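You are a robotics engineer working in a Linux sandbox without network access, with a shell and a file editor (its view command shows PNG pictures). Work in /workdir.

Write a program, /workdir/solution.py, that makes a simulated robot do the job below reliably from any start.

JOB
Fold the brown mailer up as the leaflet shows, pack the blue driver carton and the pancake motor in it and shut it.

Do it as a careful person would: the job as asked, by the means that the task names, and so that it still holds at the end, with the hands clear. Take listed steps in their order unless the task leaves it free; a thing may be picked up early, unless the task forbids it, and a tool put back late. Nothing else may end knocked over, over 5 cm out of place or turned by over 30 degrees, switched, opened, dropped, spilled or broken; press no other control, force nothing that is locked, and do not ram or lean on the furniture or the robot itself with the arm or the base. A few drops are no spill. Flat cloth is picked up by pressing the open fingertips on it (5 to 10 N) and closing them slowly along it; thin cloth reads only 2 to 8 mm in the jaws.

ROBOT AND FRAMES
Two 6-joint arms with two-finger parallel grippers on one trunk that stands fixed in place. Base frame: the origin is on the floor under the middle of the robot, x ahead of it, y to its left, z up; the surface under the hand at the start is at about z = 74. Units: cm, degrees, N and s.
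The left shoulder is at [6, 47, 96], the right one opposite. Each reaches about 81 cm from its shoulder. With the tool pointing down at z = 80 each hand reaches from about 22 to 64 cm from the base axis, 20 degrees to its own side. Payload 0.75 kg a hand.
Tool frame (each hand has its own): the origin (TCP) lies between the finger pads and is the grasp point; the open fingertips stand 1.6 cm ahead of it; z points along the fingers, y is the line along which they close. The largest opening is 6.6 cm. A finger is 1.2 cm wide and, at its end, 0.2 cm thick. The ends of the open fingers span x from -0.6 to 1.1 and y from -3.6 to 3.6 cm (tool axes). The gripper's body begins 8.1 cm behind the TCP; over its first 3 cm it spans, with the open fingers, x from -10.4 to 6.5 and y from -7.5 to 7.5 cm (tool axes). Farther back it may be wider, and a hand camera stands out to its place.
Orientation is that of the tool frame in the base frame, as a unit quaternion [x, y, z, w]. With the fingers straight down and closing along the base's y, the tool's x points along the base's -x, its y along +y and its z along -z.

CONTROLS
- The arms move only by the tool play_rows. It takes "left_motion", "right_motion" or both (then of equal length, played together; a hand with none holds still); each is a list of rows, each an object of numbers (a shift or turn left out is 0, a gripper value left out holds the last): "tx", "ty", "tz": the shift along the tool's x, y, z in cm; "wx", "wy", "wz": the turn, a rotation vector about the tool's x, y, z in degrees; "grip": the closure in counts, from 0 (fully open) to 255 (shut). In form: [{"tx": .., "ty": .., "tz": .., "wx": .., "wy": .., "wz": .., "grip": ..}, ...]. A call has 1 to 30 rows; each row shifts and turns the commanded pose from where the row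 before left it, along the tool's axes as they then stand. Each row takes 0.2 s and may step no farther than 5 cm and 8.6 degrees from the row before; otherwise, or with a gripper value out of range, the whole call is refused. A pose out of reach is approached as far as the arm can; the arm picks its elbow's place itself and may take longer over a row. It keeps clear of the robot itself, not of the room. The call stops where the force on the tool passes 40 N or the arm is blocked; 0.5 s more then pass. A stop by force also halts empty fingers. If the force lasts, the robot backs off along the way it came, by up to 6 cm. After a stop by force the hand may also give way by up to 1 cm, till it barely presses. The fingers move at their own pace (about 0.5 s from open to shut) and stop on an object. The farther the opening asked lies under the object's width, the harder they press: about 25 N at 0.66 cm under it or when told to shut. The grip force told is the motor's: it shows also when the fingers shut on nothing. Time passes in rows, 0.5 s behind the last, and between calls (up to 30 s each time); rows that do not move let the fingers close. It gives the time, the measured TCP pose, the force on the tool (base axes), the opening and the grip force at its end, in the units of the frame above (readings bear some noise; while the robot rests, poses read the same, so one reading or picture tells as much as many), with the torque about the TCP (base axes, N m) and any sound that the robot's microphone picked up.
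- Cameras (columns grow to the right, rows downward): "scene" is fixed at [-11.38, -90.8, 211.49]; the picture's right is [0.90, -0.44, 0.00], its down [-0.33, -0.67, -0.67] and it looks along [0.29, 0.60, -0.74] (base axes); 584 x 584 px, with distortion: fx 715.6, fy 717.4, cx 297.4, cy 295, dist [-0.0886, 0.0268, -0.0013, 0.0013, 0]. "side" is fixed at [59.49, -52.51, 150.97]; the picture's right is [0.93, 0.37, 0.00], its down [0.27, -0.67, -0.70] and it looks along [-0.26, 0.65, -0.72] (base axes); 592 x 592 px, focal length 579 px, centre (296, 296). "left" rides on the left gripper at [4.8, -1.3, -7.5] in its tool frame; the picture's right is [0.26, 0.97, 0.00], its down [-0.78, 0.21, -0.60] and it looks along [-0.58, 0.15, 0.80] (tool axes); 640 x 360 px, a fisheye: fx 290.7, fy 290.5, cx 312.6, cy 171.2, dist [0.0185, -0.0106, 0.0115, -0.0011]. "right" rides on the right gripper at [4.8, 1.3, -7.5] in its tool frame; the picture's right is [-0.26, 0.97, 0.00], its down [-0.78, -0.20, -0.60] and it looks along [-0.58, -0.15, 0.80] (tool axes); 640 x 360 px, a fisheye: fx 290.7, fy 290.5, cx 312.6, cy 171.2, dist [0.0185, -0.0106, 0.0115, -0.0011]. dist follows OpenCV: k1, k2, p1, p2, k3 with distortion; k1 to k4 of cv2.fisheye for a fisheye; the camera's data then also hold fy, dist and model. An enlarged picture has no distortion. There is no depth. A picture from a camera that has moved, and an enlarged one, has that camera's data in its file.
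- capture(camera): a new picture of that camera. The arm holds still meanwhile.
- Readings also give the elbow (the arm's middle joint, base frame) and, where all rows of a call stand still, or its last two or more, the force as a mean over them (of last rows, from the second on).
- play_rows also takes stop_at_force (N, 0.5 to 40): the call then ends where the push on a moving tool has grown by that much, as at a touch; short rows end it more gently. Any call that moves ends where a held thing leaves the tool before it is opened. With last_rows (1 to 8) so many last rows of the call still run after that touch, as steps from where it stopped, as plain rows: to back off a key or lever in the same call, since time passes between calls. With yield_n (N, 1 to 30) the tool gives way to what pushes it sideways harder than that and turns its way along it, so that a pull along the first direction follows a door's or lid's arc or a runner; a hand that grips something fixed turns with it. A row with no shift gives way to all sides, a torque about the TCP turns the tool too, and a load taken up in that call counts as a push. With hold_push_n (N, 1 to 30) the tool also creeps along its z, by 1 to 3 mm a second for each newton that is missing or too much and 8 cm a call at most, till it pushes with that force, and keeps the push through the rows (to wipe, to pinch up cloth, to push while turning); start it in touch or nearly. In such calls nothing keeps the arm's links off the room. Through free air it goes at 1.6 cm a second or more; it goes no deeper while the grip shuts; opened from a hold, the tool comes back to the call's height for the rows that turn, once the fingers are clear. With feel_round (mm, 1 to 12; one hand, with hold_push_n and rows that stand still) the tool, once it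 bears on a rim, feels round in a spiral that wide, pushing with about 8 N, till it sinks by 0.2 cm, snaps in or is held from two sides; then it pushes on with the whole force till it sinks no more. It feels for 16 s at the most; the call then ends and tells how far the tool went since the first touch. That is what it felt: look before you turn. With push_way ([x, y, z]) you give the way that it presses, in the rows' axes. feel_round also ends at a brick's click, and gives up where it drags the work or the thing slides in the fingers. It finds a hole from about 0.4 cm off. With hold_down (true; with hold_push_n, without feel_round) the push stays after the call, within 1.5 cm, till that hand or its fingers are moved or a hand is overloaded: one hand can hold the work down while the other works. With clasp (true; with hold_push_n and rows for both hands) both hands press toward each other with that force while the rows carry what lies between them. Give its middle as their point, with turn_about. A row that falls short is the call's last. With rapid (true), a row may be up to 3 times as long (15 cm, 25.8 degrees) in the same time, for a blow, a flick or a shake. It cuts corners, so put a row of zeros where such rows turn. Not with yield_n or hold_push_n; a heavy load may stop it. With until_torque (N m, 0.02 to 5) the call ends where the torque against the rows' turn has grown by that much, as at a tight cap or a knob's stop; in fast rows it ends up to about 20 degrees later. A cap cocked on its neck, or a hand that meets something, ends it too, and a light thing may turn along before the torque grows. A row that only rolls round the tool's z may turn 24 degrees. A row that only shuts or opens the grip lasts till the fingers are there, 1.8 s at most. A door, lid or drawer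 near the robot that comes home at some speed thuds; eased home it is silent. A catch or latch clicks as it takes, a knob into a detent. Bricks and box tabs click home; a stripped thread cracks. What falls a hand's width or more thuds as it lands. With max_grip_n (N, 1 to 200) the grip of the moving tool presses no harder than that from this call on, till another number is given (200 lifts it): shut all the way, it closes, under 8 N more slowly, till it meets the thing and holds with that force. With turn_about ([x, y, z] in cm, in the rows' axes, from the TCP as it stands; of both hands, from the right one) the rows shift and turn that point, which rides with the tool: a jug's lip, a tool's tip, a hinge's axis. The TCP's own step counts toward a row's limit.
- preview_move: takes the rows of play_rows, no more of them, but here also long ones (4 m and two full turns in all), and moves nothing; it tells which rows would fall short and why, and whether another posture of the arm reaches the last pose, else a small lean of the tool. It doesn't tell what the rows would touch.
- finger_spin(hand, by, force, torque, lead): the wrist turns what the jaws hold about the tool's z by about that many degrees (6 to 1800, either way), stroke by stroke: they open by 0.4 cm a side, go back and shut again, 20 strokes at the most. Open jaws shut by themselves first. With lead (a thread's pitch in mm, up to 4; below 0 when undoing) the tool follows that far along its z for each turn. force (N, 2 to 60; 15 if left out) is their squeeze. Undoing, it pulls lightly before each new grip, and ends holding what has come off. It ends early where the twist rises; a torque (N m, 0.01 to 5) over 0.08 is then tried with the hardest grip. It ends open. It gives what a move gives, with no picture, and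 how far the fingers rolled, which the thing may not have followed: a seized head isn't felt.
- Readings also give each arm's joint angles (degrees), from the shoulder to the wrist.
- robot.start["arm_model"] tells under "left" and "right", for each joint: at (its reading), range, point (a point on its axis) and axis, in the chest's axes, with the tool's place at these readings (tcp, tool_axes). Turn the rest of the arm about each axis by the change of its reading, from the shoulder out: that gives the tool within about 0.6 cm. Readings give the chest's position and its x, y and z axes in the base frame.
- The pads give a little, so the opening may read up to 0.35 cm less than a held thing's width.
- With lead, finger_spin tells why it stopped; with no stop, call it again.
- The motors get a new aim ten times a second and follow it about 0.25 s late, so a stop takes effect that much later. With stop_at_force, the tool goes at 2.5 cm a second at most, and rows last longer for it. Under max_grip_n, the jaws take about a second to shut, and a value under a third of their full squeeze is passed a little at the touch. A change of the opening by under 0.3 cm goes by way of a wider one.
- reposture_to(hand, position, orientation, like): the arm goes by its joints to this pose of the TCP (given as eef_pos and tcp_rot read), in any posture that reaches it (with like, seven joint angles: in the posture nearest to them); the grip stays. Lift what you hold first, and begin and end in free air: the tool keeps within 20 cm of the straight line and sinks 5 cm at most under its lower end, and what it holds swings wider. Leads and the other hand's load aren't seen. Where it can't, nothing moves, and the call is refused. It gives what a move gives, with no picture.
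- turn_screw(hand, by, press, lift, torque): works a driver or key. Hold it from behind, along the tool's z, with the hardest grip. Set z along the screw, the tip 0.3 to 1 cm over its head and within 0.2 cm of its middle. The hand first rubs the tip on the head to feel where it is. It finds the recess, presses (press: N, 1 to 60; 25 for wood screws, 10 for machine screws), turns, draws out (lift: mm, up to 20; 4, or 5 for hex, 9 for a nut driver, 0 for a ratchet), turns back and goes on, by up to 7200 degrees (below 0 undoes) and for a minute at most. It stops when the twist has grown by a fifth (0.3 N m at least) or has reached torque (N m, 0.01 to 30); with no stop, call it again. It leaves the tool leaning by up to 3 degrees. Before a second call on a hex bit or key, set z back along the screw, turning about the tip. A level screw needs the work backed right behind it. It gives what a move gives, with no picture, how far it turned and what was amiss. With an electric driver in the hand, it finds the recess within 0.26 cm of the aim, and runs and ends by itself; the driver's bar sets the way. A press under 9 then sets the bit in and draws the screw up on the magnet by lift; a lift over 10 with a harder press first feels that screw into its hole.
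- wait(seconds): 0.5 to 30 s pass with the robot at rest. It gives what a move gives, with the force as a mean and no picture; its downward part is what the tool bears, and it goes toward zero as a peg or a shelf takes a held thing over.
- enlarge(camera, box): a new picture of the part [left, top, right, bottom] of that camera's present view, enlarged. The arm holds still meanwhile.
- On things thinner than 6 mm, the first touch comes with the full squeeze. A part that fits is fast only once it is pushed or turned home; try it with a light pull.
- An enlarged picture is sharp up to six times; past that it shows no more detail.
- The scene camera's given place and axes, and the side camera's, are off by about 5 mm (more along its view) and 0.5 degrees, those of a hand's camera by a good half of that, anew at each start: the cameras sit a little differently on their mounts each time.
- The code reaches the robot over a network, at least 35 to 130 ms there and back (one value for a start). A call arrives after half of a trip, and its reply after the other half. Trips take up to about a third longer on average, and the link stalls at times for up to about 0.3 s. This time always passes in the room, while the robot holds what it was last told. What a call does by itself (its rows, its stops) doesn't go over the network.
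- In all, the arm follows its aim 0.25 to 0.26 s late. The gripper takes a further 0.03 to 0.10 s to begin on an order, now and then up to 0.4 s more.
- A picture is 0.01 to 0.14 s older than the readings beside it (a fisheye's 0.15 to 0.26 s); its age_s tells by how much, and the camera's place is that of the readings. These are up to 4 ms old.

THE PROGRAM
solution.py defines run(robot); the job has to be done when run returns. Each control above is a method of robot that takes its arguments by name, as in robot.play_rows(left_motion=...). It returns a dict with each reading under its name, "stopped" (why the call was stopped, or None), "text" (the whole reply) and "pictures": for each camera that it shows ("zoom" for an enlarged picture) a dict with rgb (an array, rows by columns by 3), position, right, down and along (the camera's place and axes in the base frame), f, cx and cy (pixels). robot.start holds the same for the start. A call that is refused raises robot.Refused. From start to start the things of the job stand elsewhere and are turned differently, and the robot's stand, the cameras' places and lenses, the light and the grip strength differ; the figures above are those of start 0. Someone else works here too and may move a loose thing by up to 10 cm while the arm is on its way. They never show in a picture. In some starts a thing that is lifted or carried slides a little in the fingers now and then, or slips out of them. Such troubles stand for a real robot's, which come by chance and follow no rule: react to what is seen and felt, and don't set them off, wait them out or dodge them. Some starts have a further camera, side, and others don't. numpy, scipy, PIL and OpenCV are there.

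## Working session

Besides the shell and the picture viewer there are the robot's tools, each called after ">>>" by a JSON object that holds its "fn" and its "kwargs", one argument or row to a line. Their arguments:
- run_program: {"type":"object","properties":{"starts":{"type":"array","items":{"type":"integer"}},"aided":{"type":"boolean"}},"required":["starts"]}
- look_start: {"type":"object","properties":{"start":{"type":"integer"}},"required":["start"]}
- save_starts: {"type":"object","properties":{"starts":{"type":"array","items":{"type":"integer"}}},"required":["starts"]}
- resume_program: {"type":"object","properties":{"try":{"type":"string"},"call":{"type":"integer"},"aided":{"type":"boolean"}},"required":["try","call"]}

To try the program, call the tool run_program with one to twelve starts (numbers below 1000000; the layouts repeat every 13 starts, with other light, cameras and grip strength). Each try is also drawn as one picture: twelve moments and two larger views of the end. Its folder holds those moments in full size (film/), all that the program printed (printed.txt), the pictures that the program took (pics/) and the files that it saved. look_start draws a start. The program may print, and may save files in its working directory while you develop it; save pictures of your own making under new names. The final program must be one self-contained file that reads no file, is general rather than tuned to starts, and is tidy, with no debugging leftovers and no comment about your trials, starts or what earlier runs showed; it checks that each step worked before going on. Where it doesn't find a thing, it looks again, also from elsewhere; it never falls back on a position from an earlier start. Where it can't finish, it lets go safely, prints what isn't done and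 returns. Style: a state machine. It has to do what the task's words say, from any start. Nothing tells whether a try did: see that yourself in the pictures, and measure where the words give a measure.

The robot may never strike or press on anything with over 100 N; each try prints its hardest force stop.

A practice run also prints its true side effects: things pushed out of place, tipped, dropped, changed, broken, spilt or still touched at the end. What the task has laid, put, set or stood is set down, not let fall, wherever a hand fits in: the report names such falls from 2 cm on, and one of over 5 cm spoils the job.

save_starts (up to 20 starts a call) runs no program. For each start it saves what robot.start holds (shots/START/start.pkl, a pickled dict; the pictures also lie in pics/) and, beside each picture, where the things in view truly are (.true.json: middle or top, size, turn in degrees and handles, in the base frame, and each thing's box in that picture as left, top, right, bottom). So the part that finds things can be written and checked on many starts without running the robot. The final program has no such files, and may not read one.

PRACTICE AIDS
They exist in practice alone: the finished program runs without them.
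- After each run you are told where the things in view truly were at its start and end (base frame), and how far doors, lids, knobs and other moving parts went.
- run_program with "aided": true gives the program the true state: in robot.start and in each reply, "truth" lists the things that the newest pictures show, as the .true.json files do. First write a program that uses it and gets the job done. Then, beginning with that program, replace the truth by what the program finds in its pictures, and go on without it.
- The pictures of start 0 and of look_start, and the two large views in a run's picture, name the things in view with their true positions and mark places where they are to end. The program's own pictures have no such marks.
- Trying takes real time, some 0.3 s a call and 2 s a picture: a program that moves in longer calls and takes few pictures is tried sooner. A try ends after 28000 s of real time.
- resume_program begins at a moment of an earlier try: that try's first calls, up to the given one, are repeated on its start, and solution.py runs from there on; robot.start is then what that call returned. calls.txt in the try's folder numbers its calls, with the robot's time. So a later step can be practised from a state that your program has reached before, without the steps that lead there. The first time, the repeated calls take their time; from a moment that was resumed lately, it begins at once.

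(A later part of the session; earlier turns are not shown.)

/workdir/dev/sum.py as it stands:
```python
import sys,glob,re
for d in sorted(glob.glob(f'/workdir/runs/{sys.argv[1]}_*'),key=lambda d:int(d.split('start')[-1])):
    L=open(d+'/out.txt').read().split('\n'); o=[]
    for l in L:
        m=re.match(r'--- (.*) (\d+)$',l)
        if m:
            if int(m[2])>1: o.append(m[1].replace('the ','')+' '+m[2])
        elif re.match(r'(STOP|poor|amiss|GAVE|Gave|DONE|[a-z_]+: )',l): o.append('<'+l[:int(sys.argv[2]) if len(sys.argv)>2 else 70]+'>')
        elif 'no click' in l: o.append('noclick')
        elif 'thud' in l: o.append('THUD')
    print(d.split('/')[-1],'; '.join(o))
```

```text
truly, parts that move: brown mailer left inner wall turns from 90 (shut) to 0 (open) degrees: 0 at the start, -0.1 to 124.9 on the way, 87.3 at the end; brown mailer left wall top turns from 90 (shut) to 0 (open) degrees: 0 at the start, -0.3 to 94.1 on the way, 92.1 at the end; brown mailer right wall top turns from 90 (shut) to 0 (open) degrees: 0 at the start, -0.2 to 94.3 on the way, 92.1 at the end; brown mailer right outer wall turns from 90 (shut) to 0 (open) degrees: -0 at the start, -0.1 to 90.9 on the way, 89.6 at the end; brown mailer right inner wall turns from 90 (shut) to 0 (open) degrees: 0 at the start, 0 to 125.9 on the way, 87.2 at the end; brown mailer left outer wall turns from 90 (shut) to 0 (open) degrees: -0 at the start, -0.1 to 91.2 on the way, 89.6 at the end; brown mailer right front ear turns from 90 (shut) to 0 (open) degrees: -0 at the start, -35.1 to 155.2 on the way, 89.5 at the end; brown mailer left back ear turns from 90 (shut) to 0 (open) degrees: 0 at the start, -22.7 to 152.2 on the way, 89.5 at the end

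start 62: the program ran to its end; ended at 930 s after 379 calls; force stops 0; side effects: none; picture: runs/105_start62/film.png
truly, at the start (base frame, cm): brown mailer middle [31.0, 8.4, 74.1], turned -83.0 degrees; blue driver carton middle [25.1, 45.2, 74.9], turned -5.0 degrees; brown mailer inside top [31.4, 8.5, 74.3], turned -83.0 degrees; pancake motor middle [30.9, -25.5, 74.9], turned -61.0 degrees; brown mailer right outer wall middle [32.5, -4.5, 74.1], turned to -0.0 degrees (shut 90.0, open 0.0); brown mailer right front ear middle [23.5, -4.6, 74.1], turned to -0.0 degrees (shut 90.0, open 0.0); brown mailer right wall top middle [32.9, -7.9, 74.1], turned to 0.0 degrees (shut 90.0, open 0.0); brown mailer right inner wall middle [33.3, -11.4, 74.1], turned to 0.0 degrees (shut 90.0, open 0.0); brown mailer left inner wall middle [28.7, 28.2, 74.1], turned to 0.0 degrees (shut 90.0, open 0.0); brown mailer front wall middle [22.0, 7.4, 74.1], turned to 0.0 degrees (shut 90.0, open 0.0); brown mailer right back ear middle [41.3, -2.6, 74.1], turned to 0.0 degrees (shut 90.0, open 0.0); brown mailer left wall top middle [29.1, 24.8, 74.1], turned to 0.0 degrees (shut 90.0, open 0.0); brown mailer left outer wall middle [29.5, 21.3, 74.1], turned to -0.0 degrees (shut 90.0, open 0.0); brown mailer left back ear middle [38.4, 21.5, 74.1], turned to 0.0 degrees (shut 90.0, open 0.0); brown mailer back wall middle [40.0, 9.5, 74.1], turned to -0.0 degrees (shut 90.0, open 0.0); brown mailer left front ear middle [20.7, 19.4, 74.1], turned to -0.0 degrees (shut 90.0, open 0.0)
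truly, at the end (base frame, cm): brown mailer middle [39.1, 8.1, 74.1], turned -108.0 degrees; blue driver carton middle [25.1, 45.2, 74.9], turned -5.0 degrees; brown mailer inside top [39.5, 8.0, 74.3], turned -108.0 degrees; pancake motor middle [46.7, -33.7, 74.9], turned -65.0 degrees; brown mailer tuck flap middle [45.5, 6.1, 94.7], turned to 0.4 degrees (shut 90.0, open 0.0); brown mailer left lid wing middle [48.7, 16.6, 86.2], turned to 0.7 degrees (shut 90.0, open 0.0); brown mailer lid middle [45.3, 6.1, 86.2], turned to 3.7 degrees (shut 90.0, open 0.0); brown mailer left front ear middle [38.2, 19.3, 77.7], turned to 69.4 degrees (shut 90.0, open 0.0); brown mailer left back ear middle [45.4, 16.2, 77.4], turned to 86.8 degrees (shut 90.0, open 0.0); brown mailer right lid wing middle [41.9, -4.4, 86.2], turned to 1.2 degrees (shut 90.0, open 0.0); brown mailer front wall middle [32.7, 10.1, 77.2], turned to 75.1 degrees (shut 90.0, open 0.0); brown mailer back wall middle [45.0, 6.2, 77.3], turned to 85.3 degrees (shut 90.0, open 0.0); brown mailer left outer wall middle [43.1, 20.5, 74.2], turned to 0.1 degrees (shut 90.0, open 0.0); brown mailer left wall top middle [44.2, 23.8, 74.2], turned to -0.0 degrees (shut 90.0, open 0.0); brown mailer right front ear middle [32.3, 0.2, 77.7], turned to 88.5 degrees (shut 90.0, open 0.0); brown mailer right inner wall middle [34.5, -6.4, 78.9], turned to 64.5 degrees (shut 90.0, open 0.0)
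truly, parts that move: brown mailer right outer wall turns from 90 (shut) to 0 (open) degrees: -0 at the start, -0.1 to 90.8 on the way, 12 at the end; brown mailer right front ear turns from 90 (shut) to 0 (open) degrees: -0 at the start, -32.9 to 153.6 on the way, 88.5 at the end; brown mailer right wall top turns from 90 (shut) to 0 (open) degrees: 0 at the start, -0.2 to 86.4 on the way, 35.5 at the end; brown mailer right inner wall turns from 90 (shut) to 0 (open) degrees: 0 at the start, 0 to 109.2 on the way, 64.5 at the end; brown mailer left inner wall turns from 90 (shut) to 0 (open) degrees: 0 at the start, -0.3 to 0.4 on the way, -0.1 at the end; brown mailer front wall turns from 90 (shut) to 0 (open) degrees: 0 at the start, 0 to 148.3 on the way, 75.1 at the end; brown mailer right back ear turns from 90 (shut) to 0 (open) degrees: 0 at the start, -23.2 to 153 on the way, 79 at the end; brown mailer left wall top turns from 90 (shut) to 0 (open) degrees: 0 at the start, -0.3 to 0 on the way, -0 at the end

start 63: the program ran to its end; ended at 1027 s after 430 calls; force stops 0; side effects: none; picture: runs/105_start63/film.png
truly, at the start (base frame, cm): brown mailer middle [35.2, 6.6, 74.1], turned -110.0 degrees; blue driver carton middle [25.4, 38.6, 74.9], turned -28.0 degrees; brown mailer inside top [35.6, 6.5, 74.3], turned -110.0 degrees; pancake motor middle [31.1, -20.6, 74.9], turned -127.0 degrees; brown mailer right back ear middle [39.5, -7.8, 74.1], turned to 0.0 degrees (shut 90.0, open 0.0); brown mailer right outer wall middle [30.8, -5.6, 74.1], turned to -0.0 degrees (shut 90.0, open 0.0); brown mailer right wall top middle [29.6, -8.9, 74.1], turned to 0.0 degrees (shut 90.0, open 0.0); brown mailer right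 inner wall middle [28.5, -12.1, 74.1], turned to 0.0 degrees (shut 90.0, open 0.0); brown mailer left inner wall middle [41.9, 25.3, 74.1], turned to 0.0 degrees (shut 90.0, open 0.0); brown mailer right lid wing middle [48.4, -9.9, 74.1], turned to 0.0 degrees (shut 90.0, open 0.0); brown mailer right front ear middle [22.7, -1.8, 74.1], turned to -0.0 degrees (shut 90.0, open 0.0); brown mailer back wall middle [43.7, 3.5, 74.1], turned to -0.0 degrees (shut 90.0, open 0.0); brown mailer left wall top middle [40.8, 22.1, 74.1], turned to 0.0 degrees (shut 90.0, open 0.0); brown mailer left outer wall middle [39.6, 18.8, 74.1], turned to -0.0 degrees (shut 90.0, open 0.0); brown mailer lid middle [52.1, 0.5, 74.1], turned to -0.0 degrees (shut 90.0, open 0.0); brown mailer front wall middle [26.7, 9.6, 74.1], turned to 0.0 degrees (shut 90.0, open 0.0)
truly, at the end (base frame, cm): brown mailer middle [33.5, 3.1, 74.1], turned -89.0 degrees; blue driver carton middle [33.1, 6.1, 75.2], turned -180.0 degrees; brown mailer inside top [33.9, 3.1, 74.3], turned -89.0 degrees; pancake motor middle [32.6, -0.2, 75.2], turned 53.0 degrees; brown mailer left wall top middle [33.4, 12.6, 80.4], turned to 91.9 degrees (shut 90.0, open 0.0); brown mailer right wall top middle [33.7, -6.4, 80.4], turned to 92.3 degrees (shut 90.0, open 0.0); brown mailer left front ear middle [29.9, 12.6, 77.4], turned to 89.5 degrees (shut 90.0, open 0.0); brown mailer right front ear middle [30.1, -6.5, 77.4], turned to 89.5 degrees (shut 90.0, open 0.0); brown mailer left lid wing middle [33.5, 11.7, 77.9], turned to 92.6 degrees (shut 90.0, open 0.0); brown mailer right lid wing middle [33.7, -5.4, 77.9], turned to 94.8 degrees (shut 90.0, open 0.0); brown mailer left outer wall middle [33.4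, 13.0, 77.3], turned to 89.6 degrees (shut 90.0, open 0.0); brown mailer right outer wall middle [33.7, -6.7, 77.3], turned to 89.6 degrees (shut 90.0, open 0.0); brown mailer left inner wall middle [33.4, 12.2, 77.3], turned to 87.5 degrees (shut 90.0, open 0.0); brown mailer right inner wall middle [33.7, -6.0, 77.3], turned to 87.1 degrees (shut 90.0, open 0.0); brown mailer lid middle [33.6, 3.1, 80.2], turned to 91.1 degrees (shut 90.0, open 0.0); brown mailer left back ear middle [36.6, 12.7, 77.1], turned to 89.5 degrees (shut 90.0, open 0.0)
truly, parts that move: brown mailer right back ear turns from 90 (shut) to 0 (open) degrees: 0 at the start, -22.7 to 153.6 on the way, 89.5 at the end; brown mailer right outer wall turns from 90 (shut) to 0 (open) degrees: -0 at the start, -0.1 to 91 on the way, 89.6 at the end; brown mailer right wall top turns from 90 (shut) to 0 (open) degrees: 0 at the start, -0.3 to 94.9 on the way, 92.3 at the end; brown mailer right inner wall turns from 90 (shut) to 0 (open) degrees: 0 at the start, 0 to 125.7 on the way, 87.1 at the end; brown mailer left inner wall turns from 90 (shut) to 0 (open) degrees: 0 at the start, 0 to 124.1 on the way, 87.5 at the end; brown mailer right lid wing turns from 90 (shut) to 0 (open) degrees: 0 at the start, 0 to 163.4 on the way, 94.8 at the end; brown mailer right front ear turns from 90 (shut) to 0 (open) degrees: -0 at the start, -30.6 to 153.7 on the way, 89.5 at the end; brown mailer back wall turns from 90 (shut) to 0 (open) degrees: -0 at the start, -0 to 146.1 on the way, 91.2 at the end

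start 64: the program ran to its end; ended at 981 s after 410 calls; force stops 0; side effects: none; picture: runs/105_start64/film.png
truly, at the start (base frame, cm): brown mailer middle [34.0, 8.1, 74.1], turned -111.0 degrees; blue driver carton middle [34.6, 42.7, 74.9], turned -46.0 degrees; brown mailer inside top [34.4, 8.0, 74.3], turned -111.0 degrees; pancake motor middle [32.8, -19.6, 74.9], turned -107.0 degrees; brown mailer right back ear middle [38.1, -6.3, 74.1], turned to 0.0 degrees (shut 90.0, open 0.0); brown mailer right outer wall middle [29.5, -4.0, 74.1], turned to -0.0 degrees (shut 90.0, open 0.0); brown mailer right wall top middle [28.2, -7.3, 74.1], turned to 0.0 degrees (shut 90.0, open 0.0); brown mailer right inner wall middle [27.0, -10.5, 74.1], turned to 0.0 degrees (shut 90.0, open 0.0); brown mailer right lid wing middle [47.0, -8.5, 74.1], turned to 0.0 degrees (shut 90.0, open 0.0); brown mailer back wall middle [42.5, 4.9, 74.1], turned to -0.0 degrees (shut 90.0, open 0.0); brown mailer left inner wall middle [41.0, 26.8, 74.1], turned to 0.0 degrees (shut 90.0, open 0.0); brown mailer right front ear middle [21.4, -0.1, 74.1], turned to -0.0 degrees (shut 90.0, open 0.0); brown mailer left wall top middle [39.8, 23.6, 74.1], turned to 0.0 degrees (shut 90.0, open 0.0); brown mailer left front ear middle [30.0, 22.6, 74.1], turned to -0.0 degrees (shut 90.0, open 0.0); brown mailer left outer wall middle [38.6, 20.3, 74.1], turned to -0.0 degrees (shut 90.0, open 0.0); brown mailer lid middle [50.8, 1.8, 74.1], turned to -0.0 degrees (shut 90.0, open 0.0)
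truly, at the end (base frame, cm): brown mailer middle [32.8, 2.5, 74.1], turned -90.0 degrees; blue driver carton middle [32.2, 5.9, 75.2], turned 179.0 degrees; brown mailer inside top [33.2, 2.5, 74.3], turned -90.0 degrees; pancake motor middle [32.5, -0.8, 75.2], turned 71.0 degrees; brown mailer left wall top middle [32.9, 12.0, 80.4], turned to 92.1 degrees (shut 90.0, open 0.0); brown mailer right wall top middle [32.7, -7.0, 80.4], turned to 91.8 degrees (shut 90.0, open 0.0); brown mailer left front ear middle [29.5, 12.0, 77.3], turned to 89.5 degrees (shut 90.0, open 0.0); brown mailer left lid wing middle [32.9, 11.0, 77.9], turned to 94.5 degrees (shut 90.0, open 0.0); brown mailer right front ear middle [29.3, -7.0, 77.3], turned to 89.5 degrees (shut 90.0, open 0.0); brown mailer right lid wing middle [32.8, -6.0, 77.9], turned to 94.4 degrees (shut 90.0, open 0.0); brown mailer left outer wall middle [32.9, 12.3, 77.3], turned to 89.6 degrees (shut 90.0, open 0.0); brown mailer left inner wall middle [32.9, 11.6, 77.3], turned to 87.3 degrees (shut 90.0, open 0.0); brown mailer right outer wall middle [32.7, -7.4, 77.3], turned to 89.6 degrees (shut 90.0, open 0.0); brown mailer right inner wall middle [32.7, -6.7, 77.3], turned to 87.6 degrees (shut 90.0, open 0.0); brown mailer lid middle [32.8, 2.5, 80.2], turned to 91.2 degrees (shut 90.0, open 0.0); brown mailer left back ear middle [36.1, 12.0, 77.1], turned to 89.5 degrees (shut 90.0, open 0.0)
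truly, parts that move: brown mailer right back ear turns from 90 (shut) to 0 (open) degrees: 0 at the start, -26.7 to 153.7 on the way, 89.5 at the end; brown mailer right outer wall turns from 90 (shut) to 0 (open) degrees: -0 at the start, -0.1 to 90.4 on the way, 89.6 at the end; brown mailer right wall top turns from 90 (shut) to 0 (open) degrees: 0 at the start, -0.3 to 94.1 on the way, 91.8 at the end; brown mailer right inner wall turns from 90 (shut) to 0 (open) degrees: 0 at the start, 0 to 125.1 on the way, 87.6 at the end; brown mailer right lid wing turns from 90 (shut) to 0 (open) degrees: 0 at the start, 0 to 163.2 on the way, 94.4 at the end; brown mailer back wall turns from 90 (shut) to 0 (open) degrees: -0 at the start, -0 to 147.5 on the way, 91.1 at the end; brown mailer left inner wall turns from 90 (shut) to 0 (open) degrees: 0 at the start, 0 to 126 on the way, 87.3 at the end; brown mailer right front ear turns from 90 (shut) to 0 (open) degrees: -0 at the start, -39.1 to 156.2 on the way, 89.5 at the end

start 65: the program ran to its end; ended at 938 s after 391 calls; force stops 0; side effects: none; picture: runs/105_start65/film.png
truly, at the start (base frame, cm): brown mailer middle [34.3, 14.3, 74.1], turned -93.0 degrees; blue driver carton middle [31.2, 41.9, 74.9], turned -10.0 degrees; brown mailer inside top [34.7, 14.3, 74.3], turned -93.0 degrees; pancake motor middle [42.0, -20.8, 74.9], turned -80.0 degrees; brown mailer right wall top middle [33.3, -2.2, 74.1], turned to 0.0 degrees (shut 90.0, open 0.0); brown mailer right inner wall middle [33.1, -5.6, 74.1], turned to 0.0 degrees (shut 90.0, open 0.0); brown mailer right outer wall middle [33.5, 1.3, 74.1], turned to -0.0 degrees (shut 90.0, open 0.0); brown mailer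 right back ear middle [42.4, 1.6, 74.1], turned to 0.0 degrees (shut 90.0, open 0.0); brown mailer right front ear middle [24.6, 2.7, 74.1], turned to -0.0 degrees (shut 90.0, open 0.0); brown mailer left inner wall middle [35.5, 34.2, 74.1], turned to 0.0 degrees (shut 90.0, open 0.0); brown mailer right lid wing middle [51.6, 2.2, 74.1], turned to 0.0 degrees (shut 90.0, open 0.0); brown mailer left wall top middle [35.3, 30.7, 74.1], turned to 0.0 degrees (shut 90.0, open 0.0); brown mailer left back ear middle [43.9, 25.8, 74.1], turned to 0.0 degrees (shut 90.0, open 0.0); brown mailer left outer wall middle [35.1, 27.3, 74.1], turned to -0.0 degrees (shut 90.0, open 0.0); brown mailer back wall middle [43.3, 13.7, 74.1], turned to -0.0 degrees (shut 90.0, open 0.0); brown mailer front wall middle [25.3, 14.8, 74.1], turned to 0.0 degrees (shut 90.0, open 0.0)
truly, at the end (base frame, cm): brown mailer middle [32.4, 3.0, 74.1], turned -92.0 degrees; blue driver carton middle [31.8, 6.2, 75.2], turned 177.0 degrees; brown mailer inside top [32.8, 3.0, 74.3], turned -92.0 degrees; brown mailer left wall top middle [32.7, 12.6, 80.4], turned to 91.9 degrees (shut 90.0, open 0.0); brown mailer right wall top middle [32.1, -6.5, 80.4], turned to 92.2 degrees (shut 90.0, open 0.0); brown mailer left front ear middle [29.2, 12.7, 77.4], turned to 89.5 degrees (shut 90.0, open 0.0); brown mailer right front ear middle [28.6, -6.4, 77.4], turned to 89.5 degrees (shut 90.0, open 0.0); brown mailer left lid wing middle [32.8, 11.6, 77.9], turned to 92.5 degrees (shut 90.0, open 0.0); brown mailer right lid wing middle [32.2, -5.5, 77.9], turned to 94.3 degrees (shut 90.0, open 0.0); brown mailer left outer wall middle [32.8, 12.9, 77.3], turned to 89.6 degrees (shut 90.0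, open 0.0); brown mailer right outer wall middle [32.1, -6.8, 77.3], turned to 89.6 degrees (shut 90.0, open 0.0); brown mailer left inner wall middle [32.7, 12.2, 77.3], turned to 87.4 degrees (shut 90.0, open 0.0); brown mailer right inner wall middle [32.1, -6.1, 77.3], turned to 87.1 degrees (shut 90.0, open 0.0); brown mailer lid middle [32.5, 3.0, 80.2], turned to 91.1 degrees (shut 90.0, open 0.0); brown mailer left back ear middle [36.0, 12.4, 77.1], turned to 89.5 degrees (shut 90.0, open 0.0); brown mailer right back ear middle [35.3, -6.6, 77.1], turned to 89.5 degrees (shut 90.0, open 0.0)
truly, parts that move: brown mailer right wall top turns from 90 (shut) to 0 (open) degrees: 0 at the start, -0.2 to 94 on the way, 92.2 at the end; brown mailer right inner wall turns from 90 (shut) to 0 (open) degrees: 0 at the start, 0 to 124.7 on the way, 87.1 at the end; brown mailer right outer wall turns from 90 (shut) to 0 (open) degrees: -0 at the start, -0.1 to 91.6 on the way, 89.6 at the end; brown mailer right back ear turns from 90 (shut) to 0 (open) degrees: 0 at the start, -19.8 to 153.7 on the way, 89.5 at the end; brown mailer right front ear turns from 90 (shut) to 0 (open) degrees: -0 at the start, -32.4 to 155.3 on the way, 89.5 at the end; brown mailer left inner wall turns from 90 (shut) to 0 (open) degrees: 0 at the start, 0 to 124.6 on the way, 87.4 at the end; brown mailer right lid wing turns from 90 (shut) to 0 (open) degrees: 0 at the start, 0 to 162.4 on the way, 94.3 at the end; brown mailer left wall top turns from 90 (shut) to 0 (open) degrees: 0 at the start, -0.3 to 93.8 on the way, 91.9 at the end

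start 66: the program ran to its end; ended at 986 s after 421 calls; force stops 0; side effects: none; picture: runs/105_start66/film.png
truly, at the start (base frame, cm): brown mailer middle [33.3, 13.9, 74.1], turned -71.0 degrees; blue driver carton middle [40.8, 40.0, 74.9], turned -6.0 degrees; brown mailer inside top [33.7, 14.1, 74.3], turned -71.0 degrees; pancake motor middle [26.4, -22.8, 74.9], turned -96.0 degrees; brown mailer left inner wall middle [26.8, 32.8, 74.1], turned to 0.0 degrees (shut 90.0, open 0.0); brown mailer left back ear middle [37.8, 28.3, 74.1], turned to 0.0 degrees (shut 90.0, open 0.0); brown mailer left wall top middle [27.9, 29.5, 74.1], turned to 0.0 degrees (shut 90.0, open 0.0); brown mailer right front ear middle [28.8, -0.4, 74.1], turned to -0.0 degrees (shut 90.0, open 0.0); brown mailer left outer wall middle [29.0, 26.2, 74.1], turned to -0.0 degrees (shut 90.0, open 0.0); brown mailer left lid wing middle [46.7, 30.2, 74.1], turned to 0.0 degrees (shut 90.0, open 0.0); brown mailer right outer wall middle [37.5, 1.6, 74.1], turned to -0.0 degrees (shut 90.0, open 0.0); brown mailer right wall top middle [38.6, -1.7, 74.1], turned to 0.0 degrees (shut 90.0, open 0.0); brown mailer right inner wall middle [39.8, -4.9, 74.1], turned to 0.0 degrees (shut 90.0, open 0.0); brown mailer front wall middle [24.7, 11.0, 74.1], turned to 0.0 degrees (shut 90.0, open 0.0); brown mailer left front ear middle [20.9, 22.5, 74.1], turned to -0.0 degrees (shut 90.0, open 0.0); brown mailer back wall middle [41.9, 16.9, 74.1], turned to -0.0 degrees (shut 90.0, open 0.0)
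truly, at the end (base frame, cm): brown mailer middle [32.5, 2.4, 74.1], turned -93.0 degrees; blue driver carton middle [31.9, 5.8, 75.2], turned 178.0 degrees; brown mailer inside top [32.9, 2.4, 74.3], turned -93.0 degrees; pancake motor middle [31.8, -0.7, 75.2], turned 77.0 degrees; brown mailer left wall top middle [32.9, 11.9, 80.4], turned to 92.4 degrees (shut 90.0, open 0.0); brown mailer right wall top middle [32.1, -7.1, 80.4], turned to 92.1 degrees (shut 90.0, open 0.0); brown mailer left front ear middle [29.4, 12.0, 77.3], turned to 89.5 degrees (shut 90.0, open 0.0); brown mailer right front ear middle [28.6, -7.0, 77.3], turned to 89.5 degrees (shut 90.0, open 0.0); brown mailer left lid wing middle [32.9, 10.9, 77.9], turned to 94.2 degrees (shut 90.0, open 0.0); brown mailer right lid wing middle [32.2, -6.2, 77.9], turned to 93.3 degrees (shut 90.0, open 0.0); brown mailer left outer wall middle [32.9, 12.2, 77.3], turned to 89.6 degrees (shut 90.0, open 0.0); brown mailer right outer wall middle [32.0, -7.5, 77.3], turned to 89.6 degrees (shut 90.0, open 0.0); brown mailer left inner wall middle [32.9, 11.5, 77.3], turned to 87.0 degrees (shut 90.0, open 0.0); brown mailer right inner wall middle [32.1, -6.8, 77.3], turned to 87.2 degrees (shut 90.0, open 0.0); brown mailer left back ear middle [36.1, 11.7, 77.1], turned to 89.5 degrees (shut 90.0, open 0.0); brown mailer lid middle [32.5, 2.4, 80.2], turned to 91.1 degrees (shut 90.0, open 0.0)
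truly, parts that move: brown mailer left inner wall turns from 90 (shut) to 0 (open) degrees: 0 at the start, 0 to 125.2 on the way, 87 at the end; brown mailer left back ear turns from 90 (shut) to 0 (open) degrees: 0 at the start, -30.1 to 153 on the way, 89.5 at the end; brown mailer left wall top turns from 90 (shut) to 0 (open) degrees: 0 at the start, -0.4 to 94.2 on the way, 92.4 at the end; brown mailer right front ear turns from 90 (shut) to 0 (open) degrees: -0 at the start, -33.9 to 155.4 on the way, 89.5 at the end; brown mailer left outer wall turns from 90 (shut) to 0 (open) degrees: -0 at the start, -0.1 to 90.5 on the way, 89.6 at the end; brown mailer left lid wing turns from 90 (shut) to 0 (open) degrees: 0 at the start, 0 to 162.1 on the way, 94.2 at the end; brown mailer right outer wall turns from 90 (shut) to 0 (open) degrees: -0 at the start, -0.1 to 90.5 on the way, 89.6 at the end; brown mailer right wall top turns from 90 (shut) to 0 (open) degrees: 0 at the start, -0.2 to 94.1 on the way, 92.1 at the end

start 67: the program ran to its end; ended at 918 s after 382 calls; force stops 0; side effects: none; picture: runs/105_start67/film.png
truly, at the start (base frame, cm): brown mailer middle [33.1, 12.7, 74.1], turned -79.0 degrees; blue driver carton middle [41.2, 46.3, 74.9], turned -14.0 degrees; brown mailer inside top [33.5, 12.8, 74.3], turned -79.0 degrees; pancake motor middle [32.3, -24.1, 74.9], turned -79.0 degrees; brown mailer right wall top middle [36.1, -3.5, 74.1], turned to 0.0 degrees (shut 90.0, open 0.0); brown mailer right inner wall middle [36.8, -6.9, 74.1], turned to 0.0 degrees (shut 90.0, open 0.0); brown mailer right outer wall middle [35.5, -0.1, 74.1], turned to -0.0 degrees (shut 90.0, open 0.0); brown mailer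 left inner wall middle [29.3, 32.3, 74.1], turned to 0.0 degrees (shut 90.0, open 0.0); brown mailer left back ear middle [39.6, 26.3, 74.1], turned to 0.0 degrees (shut 90.0, open 0.0); brown mailer left wall top middle [30.0, 28.9, 74.1], turned to 0.0 degrees (shut 90.0, open 0.0); brown mailer right front ear middle [26.6, -0.9, 74.1], turned to -0.0 degrees (shut 90.0, open 0.0); brown mailer left outer wall middle [30.6, 25.5, 74.1], turned to -0.0 degrees (shut 90.0, open 0.0); brown mailer left lid wing middle [48.7, 26.9, 74.1], turned to 0.0 degrees (shut 90.0, open 0.0); brown mailer right back ear middle [44.1, 2.5, 74.1], turned to 0.0 degrees (shut 90.0, open 0.0); brown mailer front wall middle [24.2, 11.0, 74.1], turned to 0.0 degrees (shut 90.0, open 0.0); brown mailer left front ear middle [22.0, 22.9, 74.1], turned to -0.0 degrees (shut 90.0, open 0.0)
truly, at the end (base frame, cm): brown mailer middle [32.9, 2.6, 74.1], turned -92.0 degrees; blue driver carton middle [32.4, 5.8, 75.2], turned 178.0 degrees; pancake motor middle [32.3, -0.6, 75.2], turned 99.0 degrees; brown mailer right wall top middle [32.6, -6.9, 80.4], turned to 92.7 degrees (shut 90.0, open 0.0); brown mailer left wall top middle [33.2, 12.1, 80.4], turned to 92.3 degrees (shut 90.0, open 0.0); brown mailer right front ear middle [29.1, -6.8, 77.3], turned to 89.5 degrees (shut 90.0, open 0.0); brown mailer left front ear middle [29.7, 12.2, 77.3], turned to 89.5 degrees (shut 90.0, open 0.0); brown mailer right lid wing middle [32.7, -6.0, 77.9], turned to 93.7 degrees (shut 90.0, open 0.0); brown mailer left lid wing middle [33.2, 11.1, 77.9], turned to 94.1 degrees (shut 90.0, open 0.0); brown mailer right outer wall middle [32.6, -7.3, 77.3], turned to 89.6 degrees (shut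 90.0, open 0.0); brown mailer left outer wall middle [33.2, 12.4, 77.3], turned to 89.6 degrees (shut 90.0, open 0.0); brown mailer right inner wall middle [32.6, -6.5, 77.3], turned to 86.6 degrees (shut 90.0, open 0.0); brown mailer left inner wall middle [33.1, 11.7, 77.3], turned to 87.0 degrees (shut 90.0, open 0.0); brown mailer right back ear middle [35.8, -7.0, 77.1], turned to 89.5 degrees (shut 90.0, open 0.0); brown mailer lid middle [32.9, 2.6, 80.2], turned to 91.1 degrees (shut 90.0, open 0.0); brown mailer left back ear middle [36.4, 12.0, 77.1], turned to 89.5 degrees (shut 90.0, open 0.0)
truly, parts that move: brown mailer right wall top turns from 90 (shut) to 0 (open) degrees: 0 at the start, -0.2 to 94.9 on the way, 92.7 at the end; brown mailer right inner wall turns from 90 (shut) to 0 (open) degrees: 0 at the start, 0 to 125.7 on the way, 86.6 at the end; brown mailer right outer wall turns from 90 (shut) to 0 (open) degrees: -0 at the start, -0.1 to 90.7 on the way, 89.6 at the end; brown mailer left inner wall turns from 90 (shut) to 0 (open) degrees: 0 at the start, 0 to 125.6 on the way, 87 at the end; brown mailer left back ear turns from 90 (shut) to 0 (open) degrees: 0 at the start, -29.6 to 153.1 on the way, 89.5 at the end; brown mailer left wall top turns from 90 (shut) to 0 (open) degrees: 0 at the start, -0.4 to 94.4 on the way, 92.3 at the end; brown mailer right front ear turns from 90 (shut) to 0 (open) degrees: -0 at the start, -30.8 to 156 on the way, 89.5 at the end; brown mailer left outer wall turns from 90 (shut) to 0 (open) degrees: -0 at the start, -0.1 to 90.5 on the way, 89.6 at the end

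start 68: the program ran to its end; ended at 910 s after 373 calls; force stops 0; side effects: none; picture: runs/105_start68/film.png
truly, at the start (base frame, cm): brown mailer middle [34.7, 8.8, 74.1], turned -60.0 degrees; blue driver carton middle [31.9, 43.7, 74.9], turned -14.0 degrees; brown mailer inside top [35.0, 9.0, 74.3], turned -60.0 degrees; pancake motor middle [43.7, -16.2, 74.9], turned -113.0 degrees; brown mailer right front ear middle [32.9, -6.2, 74.1], turned to -0.0 degrees (shut 90.0, open 0.0); brown mailer right outer wall middle [41.1, -2.5, 74.1], turned to -0.0 degrees (shut 90.0, open 0.0); brown mailer right wall top middle [42.8, -5.6, 74.1], turned to 0.0 degrees (shut 90.0, open 0.0); brown mailer right inner wall middle [44.5, -8.5, 74.1], turned to 0.0 degrees (shut 90.0, open 0.0); brown mailer front wall middle [26.8, 4.3, 74.1], turned to 0.0 degrees (shut 90.0, open 0.0); brown mailer right back ear middle [48.4, 2.6, 74.1], turned to 0.0 degrees (shut 90.0, open 0.0); brown mailer back wall middle [42.6, 13.2, 74.1], turned to -0.0 degrees (shut 90.0, open 0.0); brown mailer left back ear middle [36.4, 23.7, 74.1], turned to 0.0 degrees (shut 90.0, open 0.0); brown mailer left outer wall middle [28.2, 20.1, 74.1], turned to -0.0 degrees (shut 90.0, open 0.0); brown mailer left wall top middle [26.5, 23.1, 74.1], turned to 0.0 degrees (shut 90.0, open 0.0); brown mailer left inner wall middle [24.8, 26.1, 74.1], turned to 0.0 degrees (shut 90.0, open 0.0); brown mailer right lid wing middle [55.8, 8.1, 74.1], turned to 0.0 degrees (shut 90.0, open 0.0)
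truly, at the end (base frame, cm): brown mailer middle [33.5, 2.6, 74.1], turned -92.0 degrees; blue driver carton middle [33.2, 6.0, 75.2], turned 177.0 degrees; pancake motor middle [33.0, -0.7, 75.2], turned 65.0 degrees; brown mailer left wall top middle [33.9, 12.1, 80.4], turned to 92.8 degrees (shut 90.0, open 0.0); brown mailer right wall top middle [33.1, -6.9, 80.4], turned to 92.8 degrees (shut 90.0, open 0.0); brown mailer left front ear middle [30.4, 12.3, 77.3], turned to 89.5 degrees (shut 90.0, open 0.0); brown mailer right front ear middle [29.7, -6.8, 77.3], turned to 89.5 degrees (shut 90.0, open 0.0); brown mailer left lid wing middle [33.9, 11.1, 77.9], turned to 94.2 degrees (shut 90.0, open 0.0); brown mailer right lid wing middle [33.2, -6.0, 77.9], turned to 92.6 degrees (shut 90.0, open 0.0); brown mailer left outer wall middle [33.9, 12.5, 77.3], turned to 89.6 degrees (shut 90.0, open 0.0); brown mailer right outer wall middle [33.1, -7.2, 77.3], turned to 89.6 degrees (shut 90.0, open 0.0); brown mailer left inner wall middle [33.9, 11.7, 77.3], turned to 86.5 degrees (shut 90.0, open 0.0); brown mailer right inner wall middle [33.1, -6.5, 77.3], turned to 86.6 degrees (shut 90.0, open 0.0); brown mailer lid middle [33.5, 2.6, 80.2], turned to 91.1 degrees (shut 90.0, open 0.0); brown mailer left back ear middle [37.1, 12.0, 77.1], turned to 89.5 degrees (shut 90.0, open 0.0); brown mailer right back ear middle [36.3, -7.0, 77.1], turned to 89.5 degrees (shut 90.0, open 0.0)
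truly, parts that move: brown mailer right front ear turns from 90 (shut) to 0 (open) degrees: -0 at the start, -35.1 to 154.9 on the way, 89.5 at the end; brown mailer right outer wall turns from 90 (shut) to 0 (open) degrees: -0 at the start, -0.1 to 90.5 on the way, 89.6 at the end; brown mailer right wall top turns from 90 (shut) to 0 (open) degrees: 0 at the start, -0.3 to 94.6 on the way, 92.8 at the end; brown mailer right inner wall turns from 90 (shut) to 0 (open) degrees: 0 at the start, 0 to 125.8 on the way, 86.6 at the end; brown mailer front wall turns from 90 (shut) to 0 (open) degrees: 0 at the start, 0 to 148.8 on the way, 86.7 at the end; brown mailer right back ear turns from 90 (shut) to 0 (open) degrees: 0 at the start, -38.4 to 153.2 on the way, 89.5 at the end; brown mailer back wall turns from 90 (shut) to 0 (open) degrees: -0 at the start, -0 to 151.2 on the way, 91.2 at the end; brown mailer left back ear turns from 90 (shut) to 0 (open) degrees: 0 at the start, -38.4 to 152.1 on the way, 89.5 at the end

start 69: the program ran to its end; ended at 971 s after 394 calls; force stops 0; side effects: none; picture: runs/105_start69/film.png
truly, at the start (base frame, cm): brown mailer middle [34.3, 14.2, 74.1], turned -115.0 degrees; blue driver carton middle [27.7, 45.6, 74.9], turned 10.0 degrees; brown mailer inside top [34.7, 14.0, 74.3], turned -115.0 degrees; pancake motor middle [36.5, -21.3, 74.9], turned -85.0 degrees; brown mailer right back ear middle [37.3, -0.6, 74.1], turned to 0.0 degrees (shut 90.0, open 0.0); brown mailer right outer wall middle [28.8, 2.4, 74.1], turned to -0.0 degrees (shut 90.0, open 0.0); brown mailer right wall top middle [27.3, -0.8, 74.1], turned to 0.0 degrees (shut 90.0, open 0.0); brown mailer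 right inner wall middle [25.9, -3.9, 74.1], turned to 0.0 degrees (shut 90.0, open 0.0); brown mailer right lid wing middle [46.0, -3.5, 74.1], turned to 0.0 degrees (shut 90.0, open 0.0); brown mailer left front ear middle [31.3, 28.9, 74.1], turned to -0.0 degrees (shut 90.0, open 0.0); brown mailer back wall middle [42.5, 10.3, 74.1], turned to -0.0 degrees (shut 90.0, open 0.0); brown mailer right front ear middle [21.1, 6.9, 74.1], turned to -0.0 degrees (shut 90.0, open 0.0); brown mailer left wall top middle [41.3, 29.1, 74.1], turned to 0.0 degrees (shut 90.0, open 0.0); brown mailer left inner wall middle [42.7, 32.2, 74.1], turned to 0.0 degrees (shut 90.0, open 0.0); brown mailer left outer wall middle [39.8, 25.9, 74.1], turned to -0.0 degrees (shut 90.0, open 0.0); brown mailer lid middle [50.6, 6.6, 74.1], turned to -0.0 degrees (shut 90.0, open 0.0)
truly, at the end (base frame, cm): brown mailer middle [32.2, 3.3, 74.1], turned -93.0 degrees; blue driver carton middle [31.6, 6.6, 75.2], turned 177.0 degrees; brown mailer inside top [32.6, 3.3, 74.3], turned -93.0 degrees; pancake motor middle [31.1, 0.0, 75.2], turned 92.0 degrees; brown mailer left wall top middle [32.6, 12.8, 80.4], turned to 92.3 degrees (shut 90.0, open 0.0); brown mailer right wall top middle [31.7, -6.2, 80.4], turned to 92.6 degrees (shut 90.0, open 0.0); brown mailer left front ear middle [29.1, 13.0, 77.4], turned to 89.5 degrees (shut 90.0, open 0.0); brown mailer right front ear middle [28.2, -6.0, 77.4], turned to 89.5 degrees (shut 90.0, open 0.0); brown mailer left lid wing middle [32.6, 11.8, 77.9], turned to 95.0 degrees (shut 90.0, open 0.0); brown mailer right lid wing middle [31.8, -5.2, 77.9], turned to 93.6 degrees (shut 90.0, open 0.0); brown mailer left outer wall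 middle [32.6, 13.2, 77.3], turned to 89.6 degrees (shut 90.0, open 0.0); brown mailer right outer wall middle [31.7, -6.5, 77.3], turned to 89.6 degrees (shut 90.0, open 0.0); brown mailer left inner wall middle [32.6, 12.4, 77.3], turned to 87.0 degrees (shut 90.0, open 0.0); brown mailer right inner wall middle [31.8, -5.8, 77.3], turned to 86.7 degrees (shut 90.0, open 0.0); brown mailer lid middle [32.2, 3.3, 80.2], turned to 91.1 degrees (shut 90.0, open 0.0); brown mailer left back ear middle [35.8, 12.7, 77.1], turned to 89.5 degrees (shut 90.0, open 0.0)
truly, parts that move: brown mailer right back ear turns from 90 (shut) to 0 (open) degrees: 0 at the start, -21.5 to 154 on the way, 89.5 at the end; brown mailer right outer wall turns from 90 (shut) to 0 (open) degrees: -0 at the start, -0.1 to 91.4 on the way, 89.6 at the end; brown mailer right wall top turns from 90 (shut) to 0 (open) degrees: 0 at the start, -0.2 to 94.8 on the way, 92.6 at the end; brown mailer right inner wall turns from 90 (shut) to 0 (open) degrees: 0 at the start, 0 to 124.6 on the way, 86.7 at the end; brown mailer right lid wing turns from 90 (shut) to 0 (open) degrees: 0 at the start, 0 to 159.8 on the way, 93.6 at the end; brown mailer left front ear turns from 90 (shut) to 0 (open) degrees: -0 at the start, -28.5 to 151.8 on the way, 89.5 at the end; brown mailer back wall turns from 90 (shut) to 0 (open) degrees: -0 at the start, -0 to 145.6 on the way, 91.2 at the end; brown mailer right front ear turns from 90 (shut) to 0 (open) degrees: -0 at the start, -28.5 to 154.2 on the way, 89.5 at the end

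start 70: the program ran to its end; ended at 948 s after 393 calls; force stops 0; side effects: none; picture: runs/105_start70/film.png
truly, at the start (base frame, cm): brown mailer middle [35.7, 7.8, 74.1], turned -67.0 degrees; blue driver carton middle [40.0, 30.7, 74.9], turned 13.0 degrees; brown mailer inside top [36.1, 8.0, 74.3], turned -67.0 degrees; pancake motor middle [46.7, -20.7, 74.9], turned -82.0 degrees; brown mailer right front ear middle [32.1, -6.8, 74.1], turned to -0.0 degrees (shut 90.0, open 0.0); brown mailer right outer wall middle [40.7, -4.2, 74.1], turned to -0.0 degrees (shut 90.0, open 0.0); brown mailer right wall top middle [42.0, -7.4, 74.1], turned to 0.0 degrees (shut 90.0, open 0.0); brown mailer right inner wall middle [43.3, -10.6, 74.1], turned to 0.0 degrees (shut 90.0, open 0.0); brown mailer front wall middle [27.4, 4.4, 74.1], turned to 0.0 degrees (shut 90.0, open 0.0); brown mailer right back ear middle [48.6, 0.1, 74.1], turned to 0.0 degrees (shut 90.0, open 0.0); brown mailer back wall middle [44.1, 11.3, 74.1], turned to -0.0 degrees (shut 90.0, open 0.0); brown mailer left back ear middle [39.3, 22.5, 74.1], turned to 0.0 degrees (shut 90.0, open 0.0); brown mailer left outer wall middle [30.7, 19.9, 74.1], turned to -0.0 degrees (shut 90.0, open 0.0); brown mailer left wall top middle [29.4, 23.1, 74.1], turned to 0.0 degrees (shut 90.0, open 0.0); brown mailer left inner wall middle [28.1, 26.2, 74.1], turned to 0.0 degrees (shut 90.0, open 0.0); brown mailer right lid wing middle [56.6, 4.5, 74.1], turned to 0.0 degrees (shut 90.0, open 0.0)
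truly, at the end (base frame, cm): brown mailer middle [32.9, 2.7, 74.1], turned -90.0 degrees; blue driver carton middle [32.3, 5.9, 75.2], turned 179.0 degrees; brown mailer inside top [33.3, 2.7, 74.3], turned -90.0 degrees; pancake motor middle [32.8, -0.8, 75.2], turned 96.0 degrees; brown mailer right wall top middle [32.8, -6.8, 80.4], turned to 92.3 degrees (shut 90.0, open 0.0); brown mailer left wall top middle [33.0, 12.3, 80.4], turned to 92.7 degrees (shut 90.0, open 0.0); brown mailer right front ear middle [29.4, -6.7, 77.3], turned to 89.5 degrees (shut 90.0, open 0.0); brown mailer right lid wing middle [32.9, -5.8, 77.9], turned to 93.9 degrees (shut 90.0, open 0.0); brown mailer left front ear middle [29.5, 12.3, 77.3], turned to 89.5 degrees (shut 90.0, open 0.0); brown mailer left lid wing middle [33.0, 11.3, 77.9], turned to 93.2 degrees (shut 90.0, open 0.0); brown mailer right outer wall middle [32.8, -7.1, 77.3], turned to 89.6 degrees (shut 90.0, open 0.0); brown mailer right inner wall middle [32.8, -6.4, 77.3], turned to 87.0 degrees (shut 90.0, open 0.0); brown mailer left outer wall middle [33.0, 12.6, 77.3], turned to 89.6 degrees (shut 90.0, open 0.0); brown mailer left inner wall middle [33.0, 11.9, 77.3], turned to 86.6 degrees (shut 90.0, open 0.0); brown mailer lid middle [32.9, 2.7, 80.2], turned to 91.2 degrees (shut 90.0, open 0.0); brown mailer right back ear middle [36.1, -6.8, 77.1], turned to 89.5 degrees (shut 90.0, open 0.0)
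truly, parts that move: brown mailer right front ear turns from 90 (shut) to 0 (open) degrees: -0 at the start, -33.6 to 155.7 on the way, 89.5 at the end; brown mailer right outer wall turns from 90 (shut) to 0 (open) degrees: -0 at the start, -0.1 to 90.6 on the way, 89.6 at the end; brown mailer right wall top turns from 90 (shut) to 0 (open) degrees: 0 at the start, -0.3 to 94.3 on the way, 92.3 at the end; brown mailer right inner wall turns from 90 (shut) to 0 (open) degrees: 0 at the start, 0 to 125.9 on the way, 87 at the end; brown mailer front wall turns from 90 (shut) to 0 (open) degrees: 0 at the start, 0 to 148.4 on the way, 86.3 at the end; brown mailer right back ear turns from 90 (shut) to 0 (open) degrees: 0 at the start, -26 to 152.1 on the way, 89.5 at the end; brown mailer back wall turns from 90 (shut) to 0 (open) degrees: -0 at the start, -0 to 147.3 on the way, 91.1 at the end; brown mailer left back ear turns from 90 (shut) to 0 (open) degrees: 0 at the start, -26 to 151.3 on the way, 89.5 at the end
```

```bash
cd /workdir && python3 dev/sum.py 105 60; ls runs/105_start62 | tr '\n' ' '; grep -n -e '^---' runs/105_start62/out.txt | tail -32
```

```text
105_start57 centring box 2; <DONE 956.1 930 >
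105_start60 turning mailer square 2; <pack: the driver carton isn't held well>; packing driver carton 2; centring box 2; <DONE 974.4 970 >
105_start61 turning mailer square 2; centring box 2; <DONE 947.9 943 >
105_start62 <STOP 34 stopped in row 12 (right hand): the held thing left >; <clear_table: the pancake motor has slipped out>; moving pancake motor aside 2; turning mailer square 2; noclick; noclick; rolling right wall 2; noclick; noclick; <poor fit [ 72.15 631.22 823.94]>; squaring front wall for right one 2; squaring back wall for right one 2; rolling right wall 3; noclick; noclick; rolling right wall 4; noclick; noclick; rolling right wall 5; <GAVE UP rolling the right wall 923.7 898>; <Gave up rolling the right wall. Not done: folding the mailer>
105_start63 placing blank 2; turning mailer square 2; squaring front wall for right one 2; centring box 2; <DONE 1026.6 965 >
105_start64 placing blank 2; turning mailer square 2; centring box 2; <STOP 392 stopped in row 8 (left hand): the held thing left t>; <DONE 980.4 918 >
105_start65 turning mailer square 2; <STOP 373 stopped in row 3 (left hand): the held thing left t>; <STOP 375 stopped in row 2 (left hand): the held thing left t>; <DONE 937.6 920 >
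105_start66 <clear_table: the pancake motor isn't held well>; moving pancake motor aside 2; placing blank 2; placing blank 3; <DONE 986.3 985 >
105_start67 centring box 2; <STOP 364 stopped in row 3 (left hand): the held thing left t>; <DONE 917.8 861 >
105_start68 <DONE 909.9 891 >
105_start69 turning mailer square 2; centring box 2; <DONE 971.0 928 >
105_start70 turning mailer square 2; <DONE 948.1 882 >
calls.txt film film.png look01.pkl look02.pkl look03.pkl look04.pkl look05.pkl look06.pkl look07.pkl look08.pkl look09.pkl look10.pkl look11.pkl look12.pkl look13.pkl look14.pkl look15.pkl look16.pkl look17.pkl look18.pkl look19.pkl look20.pkl look21.pkl look22.pkl look23.pkl look24.pkl look25.pkl look26.pkl look27.pkl out.txt pics points.pkl printed.txt solution.py 1:--- finding the mailer 1
5:--- moving the pancake motor aside 1
11:--- getting over mishaps 1
17:--- moving the pancake motor aside 2
22:--- placing the blank 1
27:--- creasing the back wall 1
34:--- deepening the back wall's crease 1
38:--- raising the front wall 1
42:--- raising the back wall 1
47:--- setting the back wall 1
50:--- turning the mailer square 1
54:--- turning the mailer square 2
60:--- folding the left front ear 1
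63:--- folding the left back ear 1
68:--- folding the right front ear 1
71:--- folding the right back ear 1
74:--- creasing the right flap 1
80:--- squaring the front wall for the right one 1
81:--- squaring the back wall for the right one 1
83:--- rolling the right wall 1
93:--- rolling the right wall 2
104:--- squaring the front wall for the right one 2
105:--- squaring the back wall for the right one 2
107:--- rolling the right wall 3
117:--- rolling the right wall 4
127:--- rolling the right wall 5
```

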